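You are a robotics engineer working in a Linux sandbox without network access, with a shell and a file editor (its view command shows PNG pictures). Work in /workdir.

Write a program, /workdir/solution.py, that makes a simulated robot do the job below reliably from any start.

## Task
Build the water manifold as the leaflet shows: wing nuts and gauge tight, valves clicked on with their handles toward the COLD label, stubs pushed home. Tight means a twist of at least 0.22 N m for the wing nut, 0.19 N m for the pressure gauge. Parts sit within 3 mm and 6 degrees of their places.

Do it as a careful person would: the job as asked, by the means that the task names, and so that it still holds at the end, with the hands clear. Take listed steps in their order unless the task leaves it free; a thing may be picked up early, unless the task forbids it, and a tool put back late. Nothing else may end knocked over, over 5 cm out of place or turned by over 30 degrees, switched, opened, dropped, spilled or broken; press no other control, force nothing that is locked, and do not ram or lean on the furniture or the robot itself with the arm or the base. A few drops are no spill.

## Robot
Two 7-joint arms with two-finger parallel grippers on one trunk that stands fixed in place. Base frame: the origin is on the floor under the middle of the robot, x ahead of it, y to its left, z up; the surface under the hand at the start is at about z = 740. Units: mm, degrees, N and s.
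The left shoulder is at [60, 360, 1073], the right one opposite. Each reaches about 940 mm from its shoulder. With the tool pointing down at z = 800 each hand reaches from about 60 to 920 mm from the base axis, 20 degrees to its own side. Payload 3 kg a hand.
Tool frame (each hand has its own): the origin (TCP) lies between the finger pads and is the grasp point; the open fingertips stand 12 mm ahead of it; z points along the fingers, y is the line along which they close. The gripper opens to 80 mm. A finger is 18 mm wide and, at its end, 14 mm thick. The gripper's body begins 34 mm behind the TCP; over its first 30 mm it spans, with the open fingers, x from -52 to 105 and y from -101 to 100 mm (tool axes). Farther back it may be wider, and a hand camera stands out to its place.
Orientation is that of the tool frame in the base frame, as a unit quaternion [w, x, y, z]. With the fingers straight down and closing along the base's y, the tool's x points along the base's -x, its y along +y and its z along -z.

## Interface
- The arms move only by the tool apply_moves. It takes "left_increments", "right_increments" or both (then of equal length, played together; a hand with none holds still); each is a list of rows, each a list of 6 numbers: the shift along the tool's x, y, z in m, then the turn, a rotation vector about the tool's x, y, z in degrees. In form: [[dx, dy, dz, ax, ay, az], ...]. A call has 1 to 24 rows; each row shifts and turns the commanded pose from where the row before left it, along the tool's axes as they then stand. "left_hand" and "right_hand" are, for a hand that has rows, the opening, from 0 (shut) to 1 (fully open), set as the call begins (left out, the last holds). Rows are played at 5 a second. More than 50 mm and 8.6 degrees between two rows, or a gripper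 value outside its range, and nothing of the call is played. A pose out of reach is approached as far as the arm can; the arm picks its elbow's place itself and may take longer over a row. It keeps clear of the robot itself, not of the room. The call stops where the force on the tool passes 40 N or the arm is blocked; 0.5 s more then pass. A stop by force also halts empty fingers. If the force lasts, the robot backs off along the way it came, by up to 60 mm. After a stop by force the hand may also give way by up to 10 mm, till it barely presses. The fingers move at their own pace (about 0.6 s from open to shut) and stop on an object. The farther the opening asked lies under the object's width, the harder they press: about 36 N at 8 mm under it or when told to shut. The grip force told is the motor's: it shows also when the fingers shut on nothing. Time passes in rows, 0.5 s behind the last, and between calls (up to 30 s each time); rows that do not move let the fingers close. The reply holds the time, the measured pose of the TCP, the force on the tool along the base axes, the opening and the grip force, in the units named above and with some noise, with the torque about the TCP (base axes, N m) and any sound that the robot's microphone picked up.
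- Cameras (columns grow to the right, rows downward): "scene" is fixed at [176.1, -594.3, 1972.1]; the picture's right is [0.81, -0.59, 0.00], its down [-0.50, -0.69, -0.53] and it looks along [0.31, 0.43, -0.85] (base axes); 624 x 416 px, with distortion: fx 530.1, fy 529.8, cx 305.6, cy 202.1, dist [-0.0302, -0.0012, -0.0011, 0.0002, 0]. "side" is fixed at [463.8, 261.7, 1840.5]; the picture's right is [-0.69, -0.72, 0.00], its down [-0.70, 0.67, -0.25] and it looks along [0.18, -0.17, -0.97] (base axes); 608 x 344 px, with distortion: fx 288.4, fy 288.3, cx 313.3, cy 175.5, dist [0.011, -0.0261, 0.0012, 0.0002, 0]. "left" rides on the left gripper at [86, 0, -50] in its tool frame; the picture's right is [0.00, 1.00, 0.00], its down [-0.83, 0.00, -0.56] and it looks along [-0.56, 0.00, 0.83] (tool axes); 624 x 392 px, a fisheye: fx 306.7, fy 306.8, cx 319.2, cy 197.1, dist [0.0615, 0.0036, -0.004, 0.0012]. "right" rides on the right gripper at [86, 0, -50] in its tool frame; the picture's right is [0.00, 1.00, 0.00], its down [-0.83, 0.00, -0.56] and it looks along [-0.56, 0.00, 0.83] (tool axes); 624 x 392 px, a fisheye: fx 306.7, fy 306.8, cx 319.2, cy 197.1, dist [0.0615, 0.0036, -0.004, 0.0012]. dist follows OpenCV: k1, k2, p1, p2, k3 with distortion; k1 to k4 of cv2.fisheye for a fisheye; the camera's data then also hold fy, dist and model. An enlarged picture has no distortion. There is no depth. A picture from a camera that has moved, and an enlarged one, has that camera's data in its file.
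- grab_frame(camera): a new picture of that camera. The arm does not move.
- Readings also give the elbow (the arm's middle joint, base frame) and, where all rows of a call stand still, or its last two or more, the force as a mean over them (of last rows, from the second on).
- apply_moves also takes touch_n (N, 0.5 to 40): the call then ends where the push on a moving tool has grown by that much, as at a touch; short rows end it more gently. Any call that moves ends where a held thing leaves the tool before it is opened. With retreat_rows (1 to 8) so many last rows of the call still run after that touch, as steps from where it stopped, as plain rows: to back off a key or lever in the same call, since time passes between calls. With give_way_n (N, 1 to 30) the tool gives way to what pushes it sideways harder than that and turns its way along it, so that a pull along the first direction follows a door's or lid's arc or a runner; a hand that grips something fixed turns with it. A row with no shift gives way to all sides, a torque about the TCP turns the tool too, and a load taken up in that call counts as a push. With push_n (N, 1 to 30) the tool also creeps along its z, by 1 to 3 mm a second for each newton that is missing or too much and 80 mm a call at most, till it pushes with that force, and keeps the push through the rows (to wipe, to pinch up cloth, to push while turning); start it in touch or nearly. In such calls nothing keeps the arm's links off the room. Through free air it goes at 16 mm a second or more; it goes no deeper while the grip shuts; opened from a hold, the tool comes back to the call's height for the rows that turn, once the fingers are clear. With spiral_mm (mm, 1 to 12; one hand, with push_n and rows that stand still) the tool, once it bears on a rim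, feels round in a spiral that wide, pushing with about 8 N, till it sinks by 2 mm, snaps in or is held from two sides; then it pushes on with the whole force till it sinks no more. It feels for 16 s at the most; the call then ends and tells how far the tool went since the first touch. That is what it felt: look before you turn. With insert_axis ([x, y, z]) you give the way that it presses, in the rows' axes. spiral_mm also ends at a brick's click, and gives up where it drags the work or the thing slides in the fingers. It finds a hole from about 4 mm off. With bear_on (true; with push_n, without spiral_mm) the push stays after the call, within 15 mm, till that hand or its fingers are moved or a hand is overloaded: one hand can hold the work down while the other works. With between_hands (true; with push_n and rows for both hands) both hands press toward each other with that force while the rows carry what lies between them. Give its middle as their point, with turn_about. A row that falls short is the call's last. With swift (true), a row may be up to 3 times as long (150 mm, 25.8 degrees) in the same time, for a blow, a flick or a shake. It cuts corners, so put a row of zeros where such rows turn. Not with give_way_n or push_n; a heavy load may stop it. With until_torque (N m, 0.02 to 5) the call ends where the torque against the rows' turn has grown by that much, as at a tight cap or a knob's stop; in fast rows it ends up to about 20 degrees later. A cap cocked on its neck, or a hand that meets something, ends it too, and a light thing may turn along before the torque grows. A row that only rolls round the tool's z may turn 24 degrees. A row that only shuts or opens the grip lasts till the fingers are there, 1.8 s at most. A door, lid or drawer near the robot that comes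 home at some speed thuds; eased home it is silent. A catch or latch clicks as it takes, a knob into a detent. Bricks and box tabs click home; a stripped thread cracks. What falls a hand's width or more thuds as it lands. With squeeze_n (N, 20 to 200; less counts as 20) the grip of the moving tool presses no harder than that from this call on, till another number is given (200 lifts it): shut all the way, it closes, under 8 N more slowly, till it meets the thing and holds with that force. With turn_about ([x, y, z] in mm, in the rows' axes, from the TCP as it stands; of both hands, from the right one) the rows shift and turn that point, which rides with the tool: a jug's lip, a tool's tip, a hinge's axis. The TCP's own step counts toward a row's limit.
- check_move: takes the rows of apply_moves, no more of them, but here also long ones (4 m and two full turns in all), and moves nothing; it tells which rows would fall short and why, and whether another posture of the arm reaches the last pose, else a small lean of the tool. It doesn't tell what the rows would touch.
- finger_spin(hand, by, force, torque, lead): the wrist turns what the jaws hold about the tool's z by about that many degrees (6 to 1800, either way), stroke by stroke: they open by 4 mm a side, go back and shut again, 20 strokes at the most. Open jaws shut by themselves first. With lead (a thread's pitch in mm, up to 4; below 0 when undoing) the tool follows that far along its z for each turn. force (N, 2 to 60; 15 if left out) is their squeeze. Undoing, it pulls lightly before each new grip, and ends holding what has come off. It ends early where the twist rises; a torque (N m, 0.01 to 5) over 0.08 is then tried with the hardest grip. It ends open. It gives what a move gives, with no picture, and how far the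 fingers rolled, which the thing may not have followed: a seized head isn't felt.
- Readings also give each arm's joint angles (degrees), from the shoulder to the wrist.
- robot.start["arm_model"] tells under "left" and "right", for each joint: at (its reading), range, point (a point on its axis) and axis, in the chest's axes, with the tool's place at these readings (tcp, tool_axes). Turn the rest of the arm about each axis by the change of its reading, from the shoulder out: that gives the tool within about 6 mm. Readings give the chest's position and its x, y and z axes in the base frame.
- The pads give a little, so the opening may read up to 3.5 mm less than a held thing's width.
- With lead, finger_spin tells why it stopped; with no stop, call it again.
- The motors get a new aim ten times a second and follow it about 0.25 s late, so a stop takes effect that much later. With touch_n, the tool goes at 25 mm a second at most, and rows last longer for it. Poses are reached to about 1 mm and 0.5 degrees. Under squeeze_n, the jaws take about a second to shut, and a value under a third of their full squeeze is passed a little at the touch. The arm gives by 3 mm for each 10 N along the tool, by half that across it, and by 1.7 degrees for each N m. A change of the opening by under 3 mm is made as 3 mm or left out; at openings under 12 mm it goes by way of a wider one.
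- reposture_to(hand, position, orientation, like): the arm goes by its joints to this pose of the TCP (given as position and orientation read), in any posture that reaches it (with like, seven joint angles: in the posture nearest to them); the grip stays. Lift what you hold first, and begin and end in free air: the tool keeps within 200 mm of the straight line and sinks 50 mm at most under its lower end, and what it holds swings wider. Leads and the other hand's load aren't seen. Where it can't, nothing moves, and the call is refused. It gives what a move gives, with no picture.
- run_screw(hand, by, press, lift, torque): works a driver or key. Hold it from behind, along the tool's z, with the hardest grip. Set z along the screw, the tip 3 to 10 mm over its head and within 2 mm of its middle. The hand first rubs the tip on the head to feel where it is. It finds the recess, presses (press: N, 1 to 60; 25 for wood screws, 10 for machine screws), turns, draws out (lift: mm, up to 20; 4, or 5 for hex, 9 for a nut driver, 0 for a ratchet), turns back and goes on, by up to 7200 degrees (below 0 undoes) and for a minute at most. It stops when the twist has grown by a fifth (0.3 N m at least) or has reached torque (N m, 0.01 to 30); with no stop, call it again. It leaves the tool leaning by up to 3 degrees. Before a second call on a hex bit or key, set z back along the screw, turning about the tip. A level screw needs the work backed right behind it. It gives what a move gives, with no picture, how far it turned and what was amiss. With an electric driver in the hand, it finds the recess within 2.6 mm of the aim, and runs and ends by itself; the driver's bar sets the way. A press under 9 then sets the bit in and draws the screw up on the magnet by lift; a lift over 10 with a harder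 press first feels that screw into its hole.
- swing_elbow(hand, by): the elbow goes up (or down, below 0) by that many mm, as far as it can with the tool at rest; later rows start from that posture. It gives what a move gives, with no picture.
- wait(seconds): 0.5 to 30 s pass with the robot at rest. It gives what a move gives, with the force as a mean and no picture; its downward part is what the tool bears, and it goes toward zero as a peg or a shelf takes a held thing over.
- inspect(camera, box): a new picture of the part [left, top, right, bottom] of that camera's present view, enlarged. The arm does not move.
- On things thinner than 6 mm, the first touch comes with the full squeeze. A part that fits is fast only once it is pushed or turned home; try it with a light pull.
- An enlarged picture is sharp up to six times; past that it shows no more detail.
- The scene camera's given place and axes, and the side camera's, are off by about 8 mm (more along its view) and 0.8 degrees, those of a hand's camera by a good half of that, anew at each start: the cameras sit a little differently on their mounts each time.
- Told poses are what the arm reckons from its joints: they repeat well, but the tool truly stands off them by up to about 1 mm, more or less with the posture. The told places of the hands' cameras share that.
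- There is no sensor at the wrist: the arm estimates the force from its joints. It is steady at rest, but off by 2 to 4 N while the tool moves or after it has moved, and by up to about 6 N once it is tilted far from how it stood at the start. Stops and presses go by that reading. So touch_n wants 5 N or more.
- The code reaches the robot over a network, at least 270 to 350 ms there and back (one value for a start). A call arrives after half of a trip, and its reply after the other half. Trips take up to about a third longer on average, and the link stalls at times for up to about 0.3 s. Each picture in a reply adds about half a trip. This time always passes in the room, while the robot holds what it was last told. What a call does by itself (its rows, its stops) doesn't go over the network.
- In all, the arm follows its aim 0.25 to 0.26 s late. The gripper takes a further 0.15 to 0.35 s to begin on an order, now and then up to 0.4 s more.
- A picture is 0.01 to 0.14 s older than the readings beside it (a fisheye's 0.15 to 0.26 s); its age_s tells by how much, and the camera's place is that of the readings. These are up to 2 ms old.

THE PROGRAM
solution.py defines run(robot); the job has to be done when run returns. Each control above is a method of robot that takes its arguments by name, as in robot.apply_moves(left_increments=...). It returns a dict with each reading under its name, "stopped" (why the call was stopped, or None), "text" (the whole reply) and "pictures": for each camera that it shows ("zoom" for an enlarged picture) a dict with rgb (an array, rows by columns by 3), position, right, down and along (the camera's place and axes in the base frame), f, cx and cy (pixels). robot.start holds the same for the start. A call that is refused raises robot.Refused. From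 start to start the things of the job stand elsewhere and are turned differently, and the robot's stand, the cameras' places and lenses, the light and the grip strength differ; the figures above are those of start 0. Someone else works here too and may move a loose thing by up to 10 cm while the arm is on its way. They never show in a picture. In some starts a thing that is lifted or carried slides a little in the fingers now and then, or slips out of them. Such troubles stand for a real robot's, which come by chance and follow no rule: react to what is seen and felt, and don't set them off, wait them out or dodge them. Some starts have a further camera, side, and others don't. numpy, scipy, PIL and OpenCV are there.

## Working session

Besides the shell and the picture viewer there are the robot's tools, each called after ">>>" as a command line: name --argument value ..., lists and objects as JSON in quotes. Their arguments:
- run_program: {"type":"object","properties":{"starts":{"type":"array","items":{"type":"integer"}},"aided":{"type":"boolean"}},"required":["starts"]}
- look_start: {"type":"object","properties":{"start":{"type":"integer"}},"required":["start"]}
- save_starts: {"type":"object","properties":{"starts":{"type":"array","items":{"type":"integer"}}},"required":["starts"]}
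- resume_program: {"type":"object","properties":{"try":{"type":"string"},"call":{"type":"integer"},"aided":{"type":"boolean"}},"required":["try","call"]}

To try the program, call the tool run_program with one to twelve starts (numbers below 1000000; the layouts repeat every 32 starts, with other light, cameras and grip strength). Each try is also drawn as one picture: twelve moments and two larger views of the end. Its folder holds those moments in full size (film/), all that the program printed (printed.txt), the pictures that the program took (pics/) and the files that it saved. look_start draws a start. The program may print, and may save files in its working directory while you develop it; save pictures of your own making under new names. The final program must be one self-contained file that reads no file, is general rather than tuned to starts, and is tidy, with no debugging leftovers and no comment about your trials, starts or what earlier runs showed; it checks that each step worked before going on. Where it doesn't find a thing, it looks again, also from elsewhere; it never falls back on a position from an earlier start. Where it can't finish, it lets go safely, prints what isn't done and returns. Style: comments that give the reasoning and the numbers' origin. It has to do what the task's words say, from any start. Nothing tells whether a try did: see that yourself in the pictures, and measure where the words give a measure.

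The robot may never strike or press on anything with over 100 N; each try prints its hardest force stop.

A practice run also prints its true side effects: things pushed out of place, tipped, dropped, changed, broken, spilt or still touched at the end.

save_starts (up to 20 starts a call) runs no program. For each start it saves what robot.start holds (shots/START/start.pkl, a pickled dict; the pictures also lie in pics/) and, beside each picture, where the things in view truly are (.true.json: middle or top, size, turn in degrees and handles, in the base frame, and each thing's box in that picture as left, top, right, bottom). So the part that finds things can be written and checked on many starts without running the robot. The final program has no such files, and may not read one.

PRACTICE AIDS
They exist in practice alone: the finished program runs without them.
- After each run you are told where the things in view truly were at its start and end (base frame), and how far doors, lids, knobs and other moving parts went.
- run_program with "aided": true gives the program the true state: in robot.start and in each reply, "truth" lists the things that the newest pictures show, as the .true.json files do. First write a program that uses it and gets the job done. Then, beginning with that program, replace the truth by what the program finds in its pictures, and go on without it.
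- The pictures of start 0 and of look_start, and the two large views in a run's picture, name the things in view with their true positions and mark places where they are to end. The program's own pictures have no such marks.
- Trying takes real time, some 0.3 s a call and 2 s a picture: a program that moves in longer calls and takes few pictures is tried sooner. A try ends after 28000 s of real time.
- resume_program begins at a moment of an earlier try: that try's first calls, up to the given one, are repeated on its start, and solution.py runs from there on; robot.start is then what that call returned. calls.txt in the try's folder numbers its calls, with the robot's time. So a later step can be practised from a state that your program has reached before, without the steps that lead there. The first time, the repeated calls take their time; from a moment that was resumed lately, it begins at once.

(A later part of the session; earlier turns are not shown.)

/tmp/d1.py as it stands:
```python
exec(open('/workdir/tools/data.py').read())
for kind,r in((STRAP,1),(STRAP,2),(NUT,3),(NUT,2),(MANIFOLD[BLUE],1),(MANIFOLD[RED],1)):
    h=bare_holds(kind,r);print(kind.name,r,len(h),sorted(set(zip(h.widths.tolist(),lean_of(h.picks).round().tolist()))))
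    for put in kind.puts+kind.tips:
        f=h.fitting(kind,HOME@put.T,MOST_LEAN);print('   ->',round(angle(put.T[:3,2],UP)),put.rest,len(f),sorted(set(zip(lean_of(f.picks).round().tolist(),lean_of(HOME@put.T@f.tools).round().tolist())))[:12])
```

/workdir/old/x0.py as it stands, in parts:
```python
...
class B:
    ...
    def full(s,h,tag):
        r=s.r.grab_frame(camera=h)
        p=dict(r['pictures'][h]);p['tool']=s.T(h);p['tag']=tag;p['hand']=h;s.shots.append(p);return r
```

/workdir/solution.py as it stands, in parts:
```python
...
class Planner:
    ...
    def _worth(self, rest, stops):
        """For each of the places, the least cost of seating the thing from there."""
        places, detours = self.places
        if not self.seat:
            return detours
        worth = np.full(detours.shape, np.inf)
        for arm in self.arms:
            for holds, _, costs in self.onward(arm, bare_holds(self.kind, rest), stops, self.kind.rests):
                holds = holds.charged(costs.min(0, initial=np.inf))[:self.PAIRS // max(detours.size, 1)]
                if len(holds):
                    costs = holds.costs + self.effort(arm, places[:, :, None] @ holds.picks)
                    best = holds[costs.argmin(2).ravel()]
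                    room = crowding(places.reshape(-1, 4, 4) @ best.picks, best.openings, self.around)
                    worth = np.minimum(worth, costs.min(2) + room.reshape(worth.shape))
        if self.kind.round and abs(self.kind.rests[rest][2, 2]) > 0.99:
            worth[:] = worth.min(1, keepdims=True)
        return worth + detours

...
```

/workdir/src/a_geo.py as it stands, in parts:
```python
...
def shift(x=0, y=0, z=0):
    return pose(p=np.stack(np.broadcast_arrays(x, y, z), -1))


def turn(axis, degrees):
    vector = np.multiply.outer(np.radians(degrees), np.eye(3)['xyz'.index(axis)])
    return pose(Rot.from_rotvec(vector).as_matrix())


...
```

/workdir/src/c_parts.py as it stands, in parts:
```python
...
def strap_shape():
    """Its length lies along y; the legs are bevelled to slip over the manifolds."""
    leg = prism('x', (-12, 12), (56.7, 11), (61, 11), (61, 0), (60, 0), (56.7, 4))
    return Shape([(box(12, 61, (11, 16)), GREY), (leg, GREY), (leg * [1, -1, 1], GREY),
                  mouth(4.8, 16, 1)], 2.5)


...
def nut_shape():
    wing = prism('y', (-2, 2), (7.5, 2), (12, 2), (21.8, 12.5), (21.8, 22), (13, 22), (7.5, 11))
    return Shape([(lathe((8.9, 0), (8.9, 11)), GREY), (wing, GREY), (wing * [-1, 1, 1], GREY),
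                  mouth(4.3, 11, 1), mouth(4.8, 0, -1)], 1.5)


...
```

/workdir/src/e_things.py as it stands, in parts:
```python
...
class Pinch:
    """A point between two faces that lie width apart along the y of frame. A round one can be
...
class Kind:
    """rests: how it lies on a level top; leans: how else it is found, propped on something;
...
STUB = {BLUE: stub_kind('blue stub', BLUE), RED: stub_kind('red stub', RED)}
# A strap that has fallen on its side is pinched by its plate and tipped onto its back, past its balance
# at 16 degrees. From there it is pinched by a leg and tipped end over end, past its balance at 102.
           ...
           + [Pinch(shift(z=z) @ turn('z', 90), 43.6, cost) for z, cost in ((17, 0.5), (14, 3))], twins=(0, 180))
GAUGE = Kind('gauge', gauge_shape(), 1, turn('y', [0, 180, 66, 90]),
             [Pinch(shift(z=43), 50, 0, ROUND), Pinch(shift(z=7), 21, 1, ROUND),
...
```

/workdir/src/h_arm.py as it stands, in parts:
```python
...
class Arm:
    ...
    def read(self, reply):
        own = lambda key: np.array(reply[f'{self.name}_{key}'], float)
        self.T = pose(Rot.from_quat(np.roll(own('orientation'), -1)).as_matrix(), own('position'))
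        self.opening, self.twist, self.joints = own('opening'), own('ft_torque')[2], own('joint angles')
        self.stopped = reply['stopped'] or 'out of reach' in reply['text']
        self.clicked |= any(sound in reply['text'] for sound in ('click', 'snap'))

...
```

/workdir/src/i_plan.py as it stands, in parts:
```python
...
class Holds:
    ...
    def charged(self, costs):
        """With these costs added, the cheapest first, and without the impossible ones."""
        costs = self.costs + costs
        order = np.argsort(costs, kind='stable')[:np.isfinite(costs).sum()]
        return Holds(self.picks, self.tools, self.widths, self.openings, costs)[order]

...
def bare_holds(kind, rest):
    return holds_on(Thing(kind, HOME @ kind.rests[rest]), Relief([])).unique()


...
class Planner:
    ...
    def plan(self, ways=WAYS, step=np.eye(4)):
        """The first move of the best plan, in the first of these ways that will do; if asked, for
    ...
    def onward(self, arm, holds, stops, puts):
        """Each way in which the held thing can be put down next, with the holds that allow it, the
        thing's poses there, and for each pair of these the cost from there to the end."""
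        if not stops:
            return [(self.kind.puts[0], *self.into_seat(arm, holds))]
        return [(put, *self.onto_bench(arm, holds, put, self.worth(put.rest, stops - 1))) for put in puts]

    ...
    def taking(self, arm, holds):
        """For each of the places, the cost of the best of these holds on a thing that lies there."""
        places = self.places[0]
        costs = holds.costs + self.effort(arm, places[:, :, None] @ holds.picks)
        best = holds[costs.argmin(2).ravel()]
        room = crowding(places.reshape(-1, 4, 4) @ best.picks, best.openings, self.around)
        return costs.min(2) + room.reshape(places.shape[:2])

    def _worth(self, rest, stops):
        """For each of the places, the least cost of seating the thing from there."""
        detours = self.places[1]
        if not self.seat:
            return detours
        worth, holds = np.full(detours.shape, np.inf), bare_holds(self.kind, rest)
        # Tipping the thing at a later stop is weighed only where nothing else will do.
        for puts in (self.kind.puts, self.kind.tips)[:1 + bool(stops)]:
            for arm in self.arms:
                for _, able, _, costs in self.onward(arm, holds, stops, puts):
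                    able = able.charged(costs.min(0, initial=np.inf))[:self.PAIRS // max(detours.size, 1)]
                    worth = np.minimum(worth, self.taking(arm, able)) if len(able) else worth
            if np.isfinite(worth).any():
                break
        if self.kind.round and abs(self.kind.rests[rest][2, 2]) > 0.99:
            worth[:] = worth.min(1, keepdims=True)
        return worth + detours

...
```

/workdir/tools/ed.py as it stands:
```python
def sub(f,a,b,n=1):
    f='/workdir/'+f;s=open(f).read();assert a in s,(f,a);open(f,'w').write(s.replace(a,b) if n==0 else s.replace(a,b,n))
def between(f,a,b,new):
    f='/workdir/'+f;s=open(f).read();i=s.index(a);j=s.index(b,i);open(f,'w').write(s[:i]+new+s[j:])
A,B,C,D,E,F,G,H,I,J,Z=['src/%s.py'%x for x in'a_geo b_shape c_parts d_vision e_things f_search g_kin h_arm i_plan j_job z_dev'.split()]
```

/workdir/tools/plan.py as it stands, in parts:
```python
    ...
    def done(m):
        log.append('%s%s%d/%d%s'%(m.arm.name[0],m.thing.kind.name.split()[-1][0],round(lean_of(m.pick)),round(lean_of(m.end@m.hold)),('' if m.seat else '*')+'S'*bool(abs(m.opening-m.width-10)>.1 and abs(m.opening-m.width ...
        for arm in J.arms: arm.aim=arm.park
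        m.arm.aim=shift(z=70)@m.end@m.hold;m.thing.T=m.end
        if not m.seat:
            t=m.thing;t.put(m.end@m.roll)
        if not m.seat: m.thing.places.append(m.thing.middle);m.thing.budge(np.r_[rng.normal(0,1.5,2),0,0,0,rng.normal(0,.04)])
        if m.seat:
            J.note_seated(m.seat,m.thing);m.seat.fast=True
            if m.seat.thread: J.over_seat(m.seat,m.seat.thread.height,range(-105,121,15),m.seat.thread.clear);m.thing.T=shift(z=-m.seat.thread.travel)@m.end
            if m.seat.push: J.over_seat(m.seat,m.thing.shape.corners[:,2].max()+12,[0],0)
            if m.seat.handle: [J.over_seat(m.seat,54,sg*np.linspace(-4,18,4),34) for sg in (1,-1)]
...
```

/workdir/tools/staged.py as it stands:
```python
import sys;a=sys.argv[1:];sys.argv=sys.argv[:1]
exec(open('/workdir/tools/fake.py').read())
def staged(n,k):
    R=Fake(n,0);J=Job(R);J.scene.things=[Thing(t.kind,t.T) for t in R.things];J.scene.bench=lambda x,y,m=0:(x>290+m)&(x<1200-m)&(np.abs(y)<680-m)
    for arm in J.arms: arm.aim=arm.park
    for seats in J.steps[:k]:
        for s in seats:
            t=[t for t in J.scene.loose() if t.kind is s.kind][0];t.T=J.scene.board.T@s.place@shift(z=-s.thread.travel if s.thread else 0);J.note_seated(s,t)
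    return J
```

```bash
cd /workdir && python - <<'E'
exec(open('tools/ed.py').read())
between(E,"# A strap that has fallen","GAUGE = Kind(","""# A strap that has fallen on its side or its back is pinched by a leg, and righted by way of standing on end.
STRAP = Kind('strap', strap_shape(), 2, [*turn('y', [0, 90, 180]), turn('x', 90)],
             [Pinch(shift(0, y, 13.5) @ turn('z', 90), 24, abs(y) / 40, aligns=True) for y in (0, -20, 20, -40, 40)]
             + [Pinch(shift(0, y, 6) @ turn('z', 90), 24, 4) for y in (-58, 58)]
             + [Pinch(shift(x, y, 8) @ turn('x', 90), 16, 4) for x in (-5, 5) for y in (-60, 60)], twins=(0, 180))
# The nut is pinched across its hub, with one finger between the wings, or from wing tip to wing tip.
# One that has fallen onto its wings is tipped over.
NUT = Kind('wing nut', nut_shape(), 2, turn('x', [0, 90, 122, 180]),
           [Pinch(shift(z=8), 17.8), Pinch(shift(z=7) @ turn('x', 90), 14, 2, play=28, aligns=True)]
           + [Pinch(shift(z=z) @ turn('z', 90), 43.6, cost) for z, cost in ((17, 0.5), (14, 3))],
           twins=(0, 180), tips=[(turn('x', 160), 2)])
""")
between(I,"        worth, holds = np.full(detours.shape","        if self.kind.round and abs","""        worth = np.full(detours.shape, np.inf)
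        for arm in self.arms:
            for _, holds, _, costs in self.onward(arm, bare_holds(self.kind, rest), stops, self.kind.puts):
                holds = holds.charged(costs.min(0, initial=np.inf))[:self.PAIRS // max(detours.size, 1)]
                if len(holds):
                    worth = np.minimum(worth, self.taking(arm, holds))
""")
sub('tools/plan.py',"r[2,:3]) for r in m.thing.kind.tips","r.T[2,:3]) for r in m.thing.kind.tips")
E
sed -i 's/((STRAP,1),(STRAP,2),(NUT,3),(NUT,2),(MANIFOLD\[BLUE\],1),(MANIFOLD\[RED\],1))/((STRAP,1),(STRAP,2),(STRAP,3),(NUT,3))/' /tmp/d1.py; python /tmp/d1.py | cut -c1-200
(timeout 560 python /tmp/rs.py 11 > /tmp/o1.txt 2>&1 &) ; timeout 560 python /tmp/rs.py 4 > /tmp/o2.txt 2>&1; sleep 15; cat /tmp/o1.txt /tmp/o2.txt
```

```text
strap 1 162 [(16.0, 0.0), (16.0, 5.0), (16.0, 10.0), (16.0, 15.0), (16.0, 20.0), (16.0, 25.0), (16.0, 30.0), (16.0, 35.0), (16.0, 40.0), (16.0, 45.0), (16.0, 50.0)]
   -> 0 0 0 []
   -> 90 1 74 [(0.0, 0.0), (5.0, 5.0), (10.0, 10.0), (15.0, 15.0), (20.0, 20.0), (25.0, 25.0), (30.0, 30.0), (35.0, 35.0), (40.0, 40.0), (45.0, 45.0), (50.0, 50.0)]
   -> 180 2 0 []
   -> 90 3 8 [(35.0, 55.0), (40.0, 50.0), (45.0, 45.0), (50.0, 40.0)]
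strap 2 62 [(24.0, 0.0), (24.0, 5.0), (24.0, 10.0), (24.0, 15.0), (24.0, 20.0), (24.0, 25.0), (24.0, 30.0), (24.0, 35.0), (24.0, 40.0), (24.0, 45.0), (24.0, 50.0)]
   -> 0 0 0 []
   -> 90 1 0 []
   -> 180 2 62 [(0.0, 0.0), (5.0, 5.0), (10.0, 10.0), (15.0, 15.0), (20.0, 20.0), (25.0, 25.0), (30.0, 30.0), (35.0, 35.0), (40.0, 40.0), (45.0, 45.0), (50.0, 50.0)]
   -> 90 3 4 [(35.0, 55.0), (40.0, 50.0), (45.0, 45.0), (50.0, 40.0)]
strap 3 394 [(16.0, 0.0), (16.0, 5.0), (16.0, 10.0), (16.0, 15.0), (16.0, 20.0), (16.0, 25.0), (16.0, 30.0), (16.0, 35.0), (16.0, 40.0), (16.0, 45.0), (16.0, 50.0), (16.0, 55.0), (24.0, 0.0), (24.0, 5
   -> 0 0 0 []
   -> 90 1 8 [(40.0, 50.0), (45.0, 45.0), (50.0, 40.0), (55.0, 35.0)]
   -> 180 2 0 []
   -> 90 3 197 [(0.0, 0.0), (5.0, 5.0), (10.0, 10.0), (15.0, 15.0), (20.0, 20.0), (25.0, 25.0), (30.0, 30.0), (35.0, 35.0), (40.0, 40.0), (45.0, 45.0), (50.0, 50.0), (55.0, 55.0)]
wing nut 3 66 [(17.8, 0.0), (17.8, 5.0), (17.8, 10.0), (17.8, 15.0), (17.8, 20.0), (17.8, 25.0), (17.8, 30.0), (17.8, 35.0), (17.8, 40.0), (17.8, 45.0), (17.8, 50.0), (43.6, 0.0), (43.6, 5.0), (43.6, 
   -> 0 0 0 []
   -> 90 1 0 []
   -> 122 2 0 []
   -> 180 3 66 [(0.0, 0.0), (5.0, 5.0), (10.0, 10.0), (15.0, 15.0), (20.0, 20.0), (25.0, 25.0), (30.0, 30.0), (35.0, 35.0), (40.0, 40.0), (45.0, 45.0), (50.0, 50.0)]
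   -> 160 2 16 [(10.0, 10.0), (15.0, 5.0), (20.0, 0.0), (20.0, 40.0), (25.0, 5.0), (25.0, 45.0), (30.0, 10.0), (30.0, 50.0), (35.0, 15.0), (40.0, 20.0), (45.0, 25.0)]
11 cold manifold 90 NONE(721,-72 g26):8 NONE(720,-154 g17):3 NONE(699,-115 g3):6
11 cold manifold 90 drag:1 0/0*:1 NONE(751,-91 g8):7
11 strap 90 40/50*:0 40/50*:0 40/50*:0
11 strap 180 35/55*:0 40/50*:0 40/50*:0
11 wing nut 0 10/10:0 15/15:0 10/10:0
11 wing nut 122 drag:1 7/25*:0 3/35*:0
11 wing nut 180 15/5*:1 20/0*:1 25/5*:1
11 gauge 180 40/50*:1 40/50*:1 40/50*:1
11 gauge 66 21/45:0 drag:1 26/40:0
11 gauge 90 20/20*:0 10/14*:0 50/40:0
11 red valve 180 45/43*:2 40/48*:2 55/33*:2
4 cold manifold 90 15/15*:1 15/15*:1 15/15*:1
4 cold manifold 90 15/15*:1 15/15*:1 10/10*:1
4 strap 90 NONE(348,-78 g50):12 NONE(427,-166 g50):16 NONE(350,-58 g50):8
4 strap 180 NONE(402,-53 g50):16 NONE(406,-37 g50):16 NONE(522,-182 g50):14
4 wing nut 0 15/15:0 5/5:0 10/10:0
4 wing nut 122 7/25*:1 7/25*:1 7/25*:0
4 wing nut 180 25/5*:1 10/10*:1 10/10*:1
4 gauge 180 40/50*:1 45/45*:1 55/35*:1
4 gauge 66 4/4*:1 51/15:0 26/40:0
4 gauge 90 15/9*:1 25/1*:1 55/35:0
4 red valve 180 40/48*:2 55/33*:1 drag:10
```

```bash
cd /workdir; ls; ls src tools; wc -l src/*.py; cat tools/build.sh; cat tools/all.sh; cat tools/ps.sh
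```

```text
old
pics
runs
shots
solution.py
src
start0
tools
v
src:
a_geo.py
b_shape.py
c_parts.py
d_vision.py
e_things.py
f_search.py
g_kin.py
h_arm.py
i_plan.py
j_job.py
x2.py
z_dev.py

tools:
all.sh
base.py
build.sh
cal.py
chk.py
crop.py
data.py
dls.py
ed.py
f1.py
f2.py
f3.py
f4.py
f5.py
f6.py
f7.py
f8.py
fake.py
fits.py
fitshape.py
lg.sh
list.py
mont.py
ortho.py
plan.py
ps.sh
reach.py
rec.py
s1.py
show.py
staged.py
stuck.py
surv.py
t1.py
tile.py
x.sh
    96 src/a_geo.py
   101 src/b_shape.py
    89 src/c_parts.py
   269 src/d_vision.py
   146 src/e_things.py
   339 src/f_search.py
    95 src/g_kin.py
   125 src/h_arm.py
   348 src/i_plan.py
   555 src/j_job.py
    86 src/x2.py
    85 src/z_dev.py
  2334 total
#!/bin/bash
# usage: build.sh OUT [extra files]
cd /workdir; out=$1; shift; cat $(ls src/[a-w]_*.py) "$@" > $out
#!/bin/bash
python3 $1 $(seq 1 2 31) > /tmp/odd.txt 2>&1 & python3 $1 $(seq 0 2 30) > /tmp/even.txt 2>&1; wait
cat /tmp/even.txt /tmp/odd.txt | sort -n | awk '{s="";for(i=9;i<=NF;i++) if($i~/[STVD]/) s=s" "$i; if($2=="OK") print $1,$2,$4,$6,$8,s; else print}' | cut -c1-230
```

```bash
cd /workdir; cat src/a_geo.py src/b_shape.py src/c_parts.py
```

```text
"""Builds the water manifold as the leaflet shows.

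Both hand cameras survey the bench, and shapes of the parts are fitted to the pictures. The steps are
then done in the leaflet's order, one arm at a time. For each part a planner finds a hold, and sets the
part down on the way if it has to be turned over or handed across. Each fit is lined up from one close
picture of both the part and its seat, and is checked by sight and by touch before the work goes on.
After any setback the hands are freed and the bench is surveyed anew.

Lengths are in mm, angles in degrees unless said otherwise, and forces in N.
"""
import contextlib
import functools
import itertools

import cv2
import numpy as np
from scipy.ndimage import grey_dilation
from scipy.spatial import ConvexHull, cKDTree
from scipy.spatial.transform import Rotation as Rot


# ---------------------------------------------------------------------------------------------
# Poses: 4 x 4 matrices in mm, singly or in stacks
# ---------------------------------------------------------------------------------------------

def pose(R=np.eye(3), p=(0, 0, 0)):
    R, p = np.asarray(R, float), np.asarray(p, float)
    T = np.zeros(np.broadcast_shapes(R.shape[:-2], p.shape[:-1]) + (4, 4))
    T[..., :3, :3], T[..., :3, 3], T[..., 3, 3] = R, p, 1
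    return T


def shift(x=0, y=0, z=0):
    return pose(p=np.stack(np.broadcast_arrays(x, y, z), -1))


def turn(axis, degrees):
    vector = np.multiply.outer(np.radians(degrees), np.eye(3)['xyz'.index(axis)])
    return pose(Rot.from_rotvec(vector).as_matrix())


def inv(T):
    R = np.swapaxes(T[..., :3, :3], -1, -2)
    return pose(R, -(R @ T[..., :3, 3:])[..., 0])


def apply(T, points):
    points = np.asarray(points, float)
    if points.ndim == 1:
        return T[..., :3, :3] @ points + T[..., :3, 3]
    return points @ np.swapaxes(T[..., :3, :3], -1, -2) + T[..., None, :3, 3]


def nudge(T, step):
    """T shifted by step[:3] and turned about its own origin by the rotation vector step[3:]."""
    step = np.asarray(step, float)
    return pose(Rot.from_rotvec(step[..., 3:]).as_matrix() @ T[..., :3, :3],
                T[..., :3, 3] + step[..., :3])


def offset(A, B):
    """The step with which nudge takes A to B."""
    R = B[..., :3, :3] @ np.swapaxes(A[..., :3, :3], -1, -2)
    return np.concatenate([B[..., :3, 3] - A[..., :3, 3], Rot.from_matrix(R).as_rotvec()], -1)


def dot(a, b):
    return np.einsum('...i,...i', a, b)


def norm(v):
    return np.sqrt(dot(v, v))


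def unit(v):
    return v / np.maximum(norm(v), 1e-12)[..., None]


def angle(a, b):
    return np.degrees(np.arccos(np.clip(dot(unit(a), unit(b)), -1, 1)))


def heading(v):
    return np.degrees(np.arctan2(v[..., 1], v[..., 0]))


def wrap(degrees):
    return (degrees + 180) % 360 - 180


def ramp(value, low, high):
    return np.clip((value - low) / (high - low), 0, 1)


UP = np.array([0., 0, 1])
DOWN = turn('y', 180)       # the tool pointing down, its camera toward the robot


# ---------------------------------------------------------------------------------------------
# Shapes: every thing is a set of convex pieces, each in one colour
# ---------------------------------------------------------------------------------------------

WOOD, BRASS, RED, BLUE, BLACK, GREY, SEAM, UNSURE = range(8)


def box(x, y, z):
    """Corners of a box; a single number stands for a half width."""
    return np.array(list(itertools.product(*[(-s, s) if np.isscalar(s) else s for s in (x, y, z)])),
                    float)


def lathe(*profile, sides=32):
    """Corners of a round or many-sided piece about z, from (radius, height) pairs."""
    a = np.arange(sides) * 2 * np.pi / sides
    return np.vstack([np.c_[r * np.cos(a), r * np.sin(a), np.full(sides, z)] for r, z in profile])


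def rounded(corners, radius):
    """Corners of a box with its edges rounded off."""
    signs = np.sign(corners - corners.mean(0))[:, None]
    eighth = unit(np.array([steps for steps in itertools.product(range(4), repeat=3) if sum(steps) == 3], float))
    return np.vstack(corners[:, None] + radius * signs * (eighth - 1))


def prism(axis, span, *outline):
    """Corners of an outline drawn out along one axis."""
    return np.vstack([np.insert(np.array(outline, float), 'xyz'.index(axis), s, 1) for s in span])


class Shape:
    """Points along the edges and on the skin of a set of (corners, colour) pieces."""

    def __init__(self, pieces, spacing):
        self.pieces = pieces
        self.hulls = [ConvexHull(corners) for corners, _ in pieces]
        planes = [np.unique(hull.equations.round(6), axis=0) for hull in self.hulls]
        self.first = np.cumsum([0] + [len(p) for p in planes[:-1]])
        self.planes = np.vstack(planes)
        self.corners = np.vstack([corners for corners, _ in pieces])
        self.middle = (self.corners.min(0) + self.corners.max(0)) / 2
        self.radius = norm(self.corners - self.middle).max()
        self.spacing = spacing
        edges, skin = [], []
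        for hull, (_, colour) in zip(self.hulls, pieces):
            edges += self._edges(hull, colour)
            skin += self._skin(hull, colour)
        edges, skin = np.vstack(edges), np.vstack(skin)
        edges = edges[self.distance(edges[:, :3]) > -0.15]
        skin = skin[self.distance(skin[:, :3] + 0.05 * skin[:, 3:6]) > 0]
        self.edge, self.tangent, self.side_a, self.side_b, rest = np.split(edges, [3, 6, 9, 12], 1)
        self.length, self.edge_colour = rest[:, 0], rest[:, 1].astype(int)
        self.sharp = angle(self.side_a, self.side_b) > 38
        skin = skin[np.random.default_rng(0).permutation(len(skin))]
        self.skin, self.normal, self.colour = skin[:, :3], skin[:, 3:6], skin[:, 6].astype(int)

    def _edges(self, hull, colour):
        rows, normals = [], hull.equations[:, :3]
        for i, neighbours in enumerate(hull.neighbors):
            for k, j in enumerate(neighbours):
                if j > i and normals[i] @ normals[j] < 0.9999:
                    a, b = hull.points[np.delete(hull.simplices[i], k)]
                    n = int(np.ceil(norm(b - a) / self.spacing))
                    rest = np.r_[unit(b - a), normals[i], normals[j], norm(b - a) / n, colour]
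                    along = (np.arange(n)[:, None] + 0.5) / n
                    rows.append(np.c_[a + along * (b - a), np.tile(rest, (n, 1))])
        return rows

    def _skin(self, hull, colour):
        rng = np.random.default_rng(0)
        a, b, c = hull.points[hull.simplices].transpose(1, 0, 2)
        area = np.cumsum(norm(np.cross(b - a, c - a))) / 2
        marks = np.arange(0.5, max(1, area[-1] / self.spacing ** 2)) * self.spacing ** 2
        face = np.minimum(np.searchsorted(area, marks), len(area) - 1)
        w = rng.dirichlet([1, 1, 1], len(face))
        points = w[:, :1] * a[face] + w[:, 1:2] * b[face] + w[:, 2:] * c[face]
        return [np.c_[points, hull.equations[face, :3], np.full(len(face), colour)]]

    def distance(self, points):
        """Roughly how far points lie outside the shape; below 0 inside."""
        heights = points @ self.planes[:, :3].T + self.planes[:, 3]
        return np.maximum.reduceat(heights, self.first, 1).min(1)

    def hides(self, points, eye, swell=-0.2):
        """Which lines from the points to the eye pass through a piece."""
        heights = points @ self.planes[:, :3].T + self.planes[:, 3] - swell
        rates = (eye - points) @ self.planes[:, :3].T
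        crossing = -heights / np.where(np.abs(rates) < 1e-9, 1e-9, rates)
        enter = np.maximum.reduceat(np.where(rates < 0, crossing, 0), self.first, 1)
        leave = np.minimum.reduceat(np.where(rates >= 0, crossing, 1), self.first, 1)
        return (np.maximum(enter, 0) < np.minimum(leave, 1)).any(1)

    def outline(self, eye):
        """The edge points that face an eye, and which of them lie on a piece's rim."""
        a = ((eye - self.edge) * self.side_a).sum(1) > 0
        b = ((eye - self.edge) * self.side_b).sum(1) > 0
        facing = np.flatnonzero((a != b) | (a & b & self.sharp))
        return facing, (a != b)[facing]


# ---------------------------------------------------------------------------------------------
# The parts, as measured in close pictures (mm). Each stands upright on z = 0 of its own frame.
# ---------------------------------------------------------------------------------------------

# On the board, x points to the inlets and y to the HOT label.
LANE, STUD, CRADLE_FLOOR, STUD_TOP = 42, 122, 24, 71
BAR, PORT_TOP = 28, 42                  # a manifold's square body and the top of its ports
PORTS = {BLUE: (-75, -25, 25), RED: (-50, 50)}
GAUGE_PORT = 79


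def mouth(radius, z, outward):
    """The rim of a hole, as a wafer that only lends its edge to the fit."""
    return lathe((radius, z), (radius, z + 0.25 * outward)), UNSURE


def board_shape():
    pieces = [(box(170, 85, (0, 18)), WOOD),
              (box(24.7, (-81, -67.3), (18, 18.3)), BLUE), (box(24.7, (67.3, 81), (18, 18.3)), RED)]
    wall = prism('x', (102, 138), (14.6, 24), (14.6, 32), (17.5, 36), (21, 36), (21, 24))
    stop = prism('y', (-14, 14), (140.3, 24), (140.3, 25.7), (143, 29), (147, 29), (147, 24))
    for end in ([1, 1, 1], [-1, 1, 1]):
        pieces.append((box((102, 147), 70, (18, CRADLE_FLOOR)) * end, BLACK))
        pieces.append(((lathe((4, 24), (4, 70), (3, STUD_TOP)) + [STUD, 0, 0]) * end, UNSURE))
        pieces += [((corners + [0, y, 0]) * end, BLACK)
                   for y in (LANE, -LANE) for corners in (wall, wall * [1, -1, 1], stop)]
    return Shape(pieces, 5)


def manifold_shape(colour):
    """The inlet is at the +x end."""
    section = [(y * a, 14 + z * b) for a, b in ((14, 12.7), (12.7, 14)) for y in (1, -1) for z in (1, -1)]
    lengthwise = shift(z=14) @ turn('y', 90)
    port = lambda x, r: (lathe((r, 27), (r, PORT_TOP - 1.4), (r - 1.4, PORT_TOP)) + [x, 0, 0], BRASS)
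    return Shape([(box((98.7, 140), 14.1, (0, BAR)), colour), (box((-140, -94.7), 14.1, (0, BAR)), colour),
                  (prism('x', (-94.7, 98.7), *section), GREY), (box((-94.7, 98.7), 14.1, (9, 19)), colour),
                  (apply(lengthwise, lathe((9.5, 140), (9.5, 149.5), sides=6)), BRASS),
                  (apply(lengthwise, lathe((7.5, 149.5), (7.5, 163), (6.5, 164))), BRASS)]
                 + [port(x, 6.2) for x in PORTS[colour]] + [port(GAUGE_PORT, 6)] * (colour == BLUE), 3.5)


def strap_shape():
    """Its length lies along y; the legs are bevelled to slip over the manifolds."""
    leg = prism('x', (-12, 12), (56.7, 11), (61, 11), (61, 0), (60, 0), (56.7, 4))
    return Shape([(box(12, 61, (11, 16)), GREY), (leg, GREY), (leg * [1, -1, 1], GREY),
                  mouth(4.8, 16, 1)], 2.5)


def stub_shape(colour):
    return Shape([(lathe((6.5, 0), (7.8, 1.5), (7.8, 88.5), (6.5, 90)), colour),
                  mouth(5.5, 90, 1), mouth(5.5, 0, -1)], 2.5)


def valve_shape(colour):
    """The narrow bore is below, the wide one above, and the handle on the -y side."""
    stem = apply(shift(z=26) @ turn('x', 90), lathe((3.3, 10), (3.3, 18), sides=16))
    belly = lathe((11, 13), (12.4, 20), (12.7, 26), (12.4, 31), (11.5, 40))
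    return Shape([(lathe((11.5, 0), (11.5, 20)), BRASS), (belly, BRASS), (lathe((12, 30), (12, 56)), BRASS),
                  (stem, BRASS), (rounded(box(4.8, (-24.1, -17.4), (12.4, 40)), 1.6), colour),
                  mouth(8, 0, -1), mouth(9.7, 56, 1)], 2)


def nut_shape():
    wing = prism('y', (-2, 2), (7.5, 2), (12, 2), (21.8, 12.5), (21.8, 22), (13, 22), (7.5, 11))
    return Shape([(lathe((8.9, 0), (8.9, 11)), GREY), (wing, GREY), (wing * [-1, 1, 1], GREY),
                  mouth(4.3, 11, 1), mouth(4.8, 0, -1)], 1.5)


def gauge_shape():
    return Shape([(lathe((10.5, 0), (10.5, 13)), BRASS), (lathe((10, 13), (10, 30)), BRASS),
                  (lathe((22, 30), (25, 33), (25, 51), (24, 52)), BLACK),
                  (lathe((23.4, 52), (23.4, 52.3)), GREY), mouth(7, 0, -1)], 2.5)


def peg_board_shape(x, y, *pegs):
    return Shape([(box(x, y, (0, 9.7)), WOOD)]
                 + [(lathe((5, 9.7), (5, 20), sides=16) + [*at, 0], WOOD) for at in pegs], 3)


def rack_shape():
    return Shape([(box(112, 25, (0, 26)), WOOD)], 4)


def leaflet_shape():
    """A tent card whose face leans back by 20 degrees."""
    return Shape([(prism('y', (-214, 214), (-100, 0), (12, 310), (-94, 0)), GREY),
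                  (prism('y', (-214, 214), (-94, 0), (12, 310), (96, 0)), UNSURE)], 10)
```

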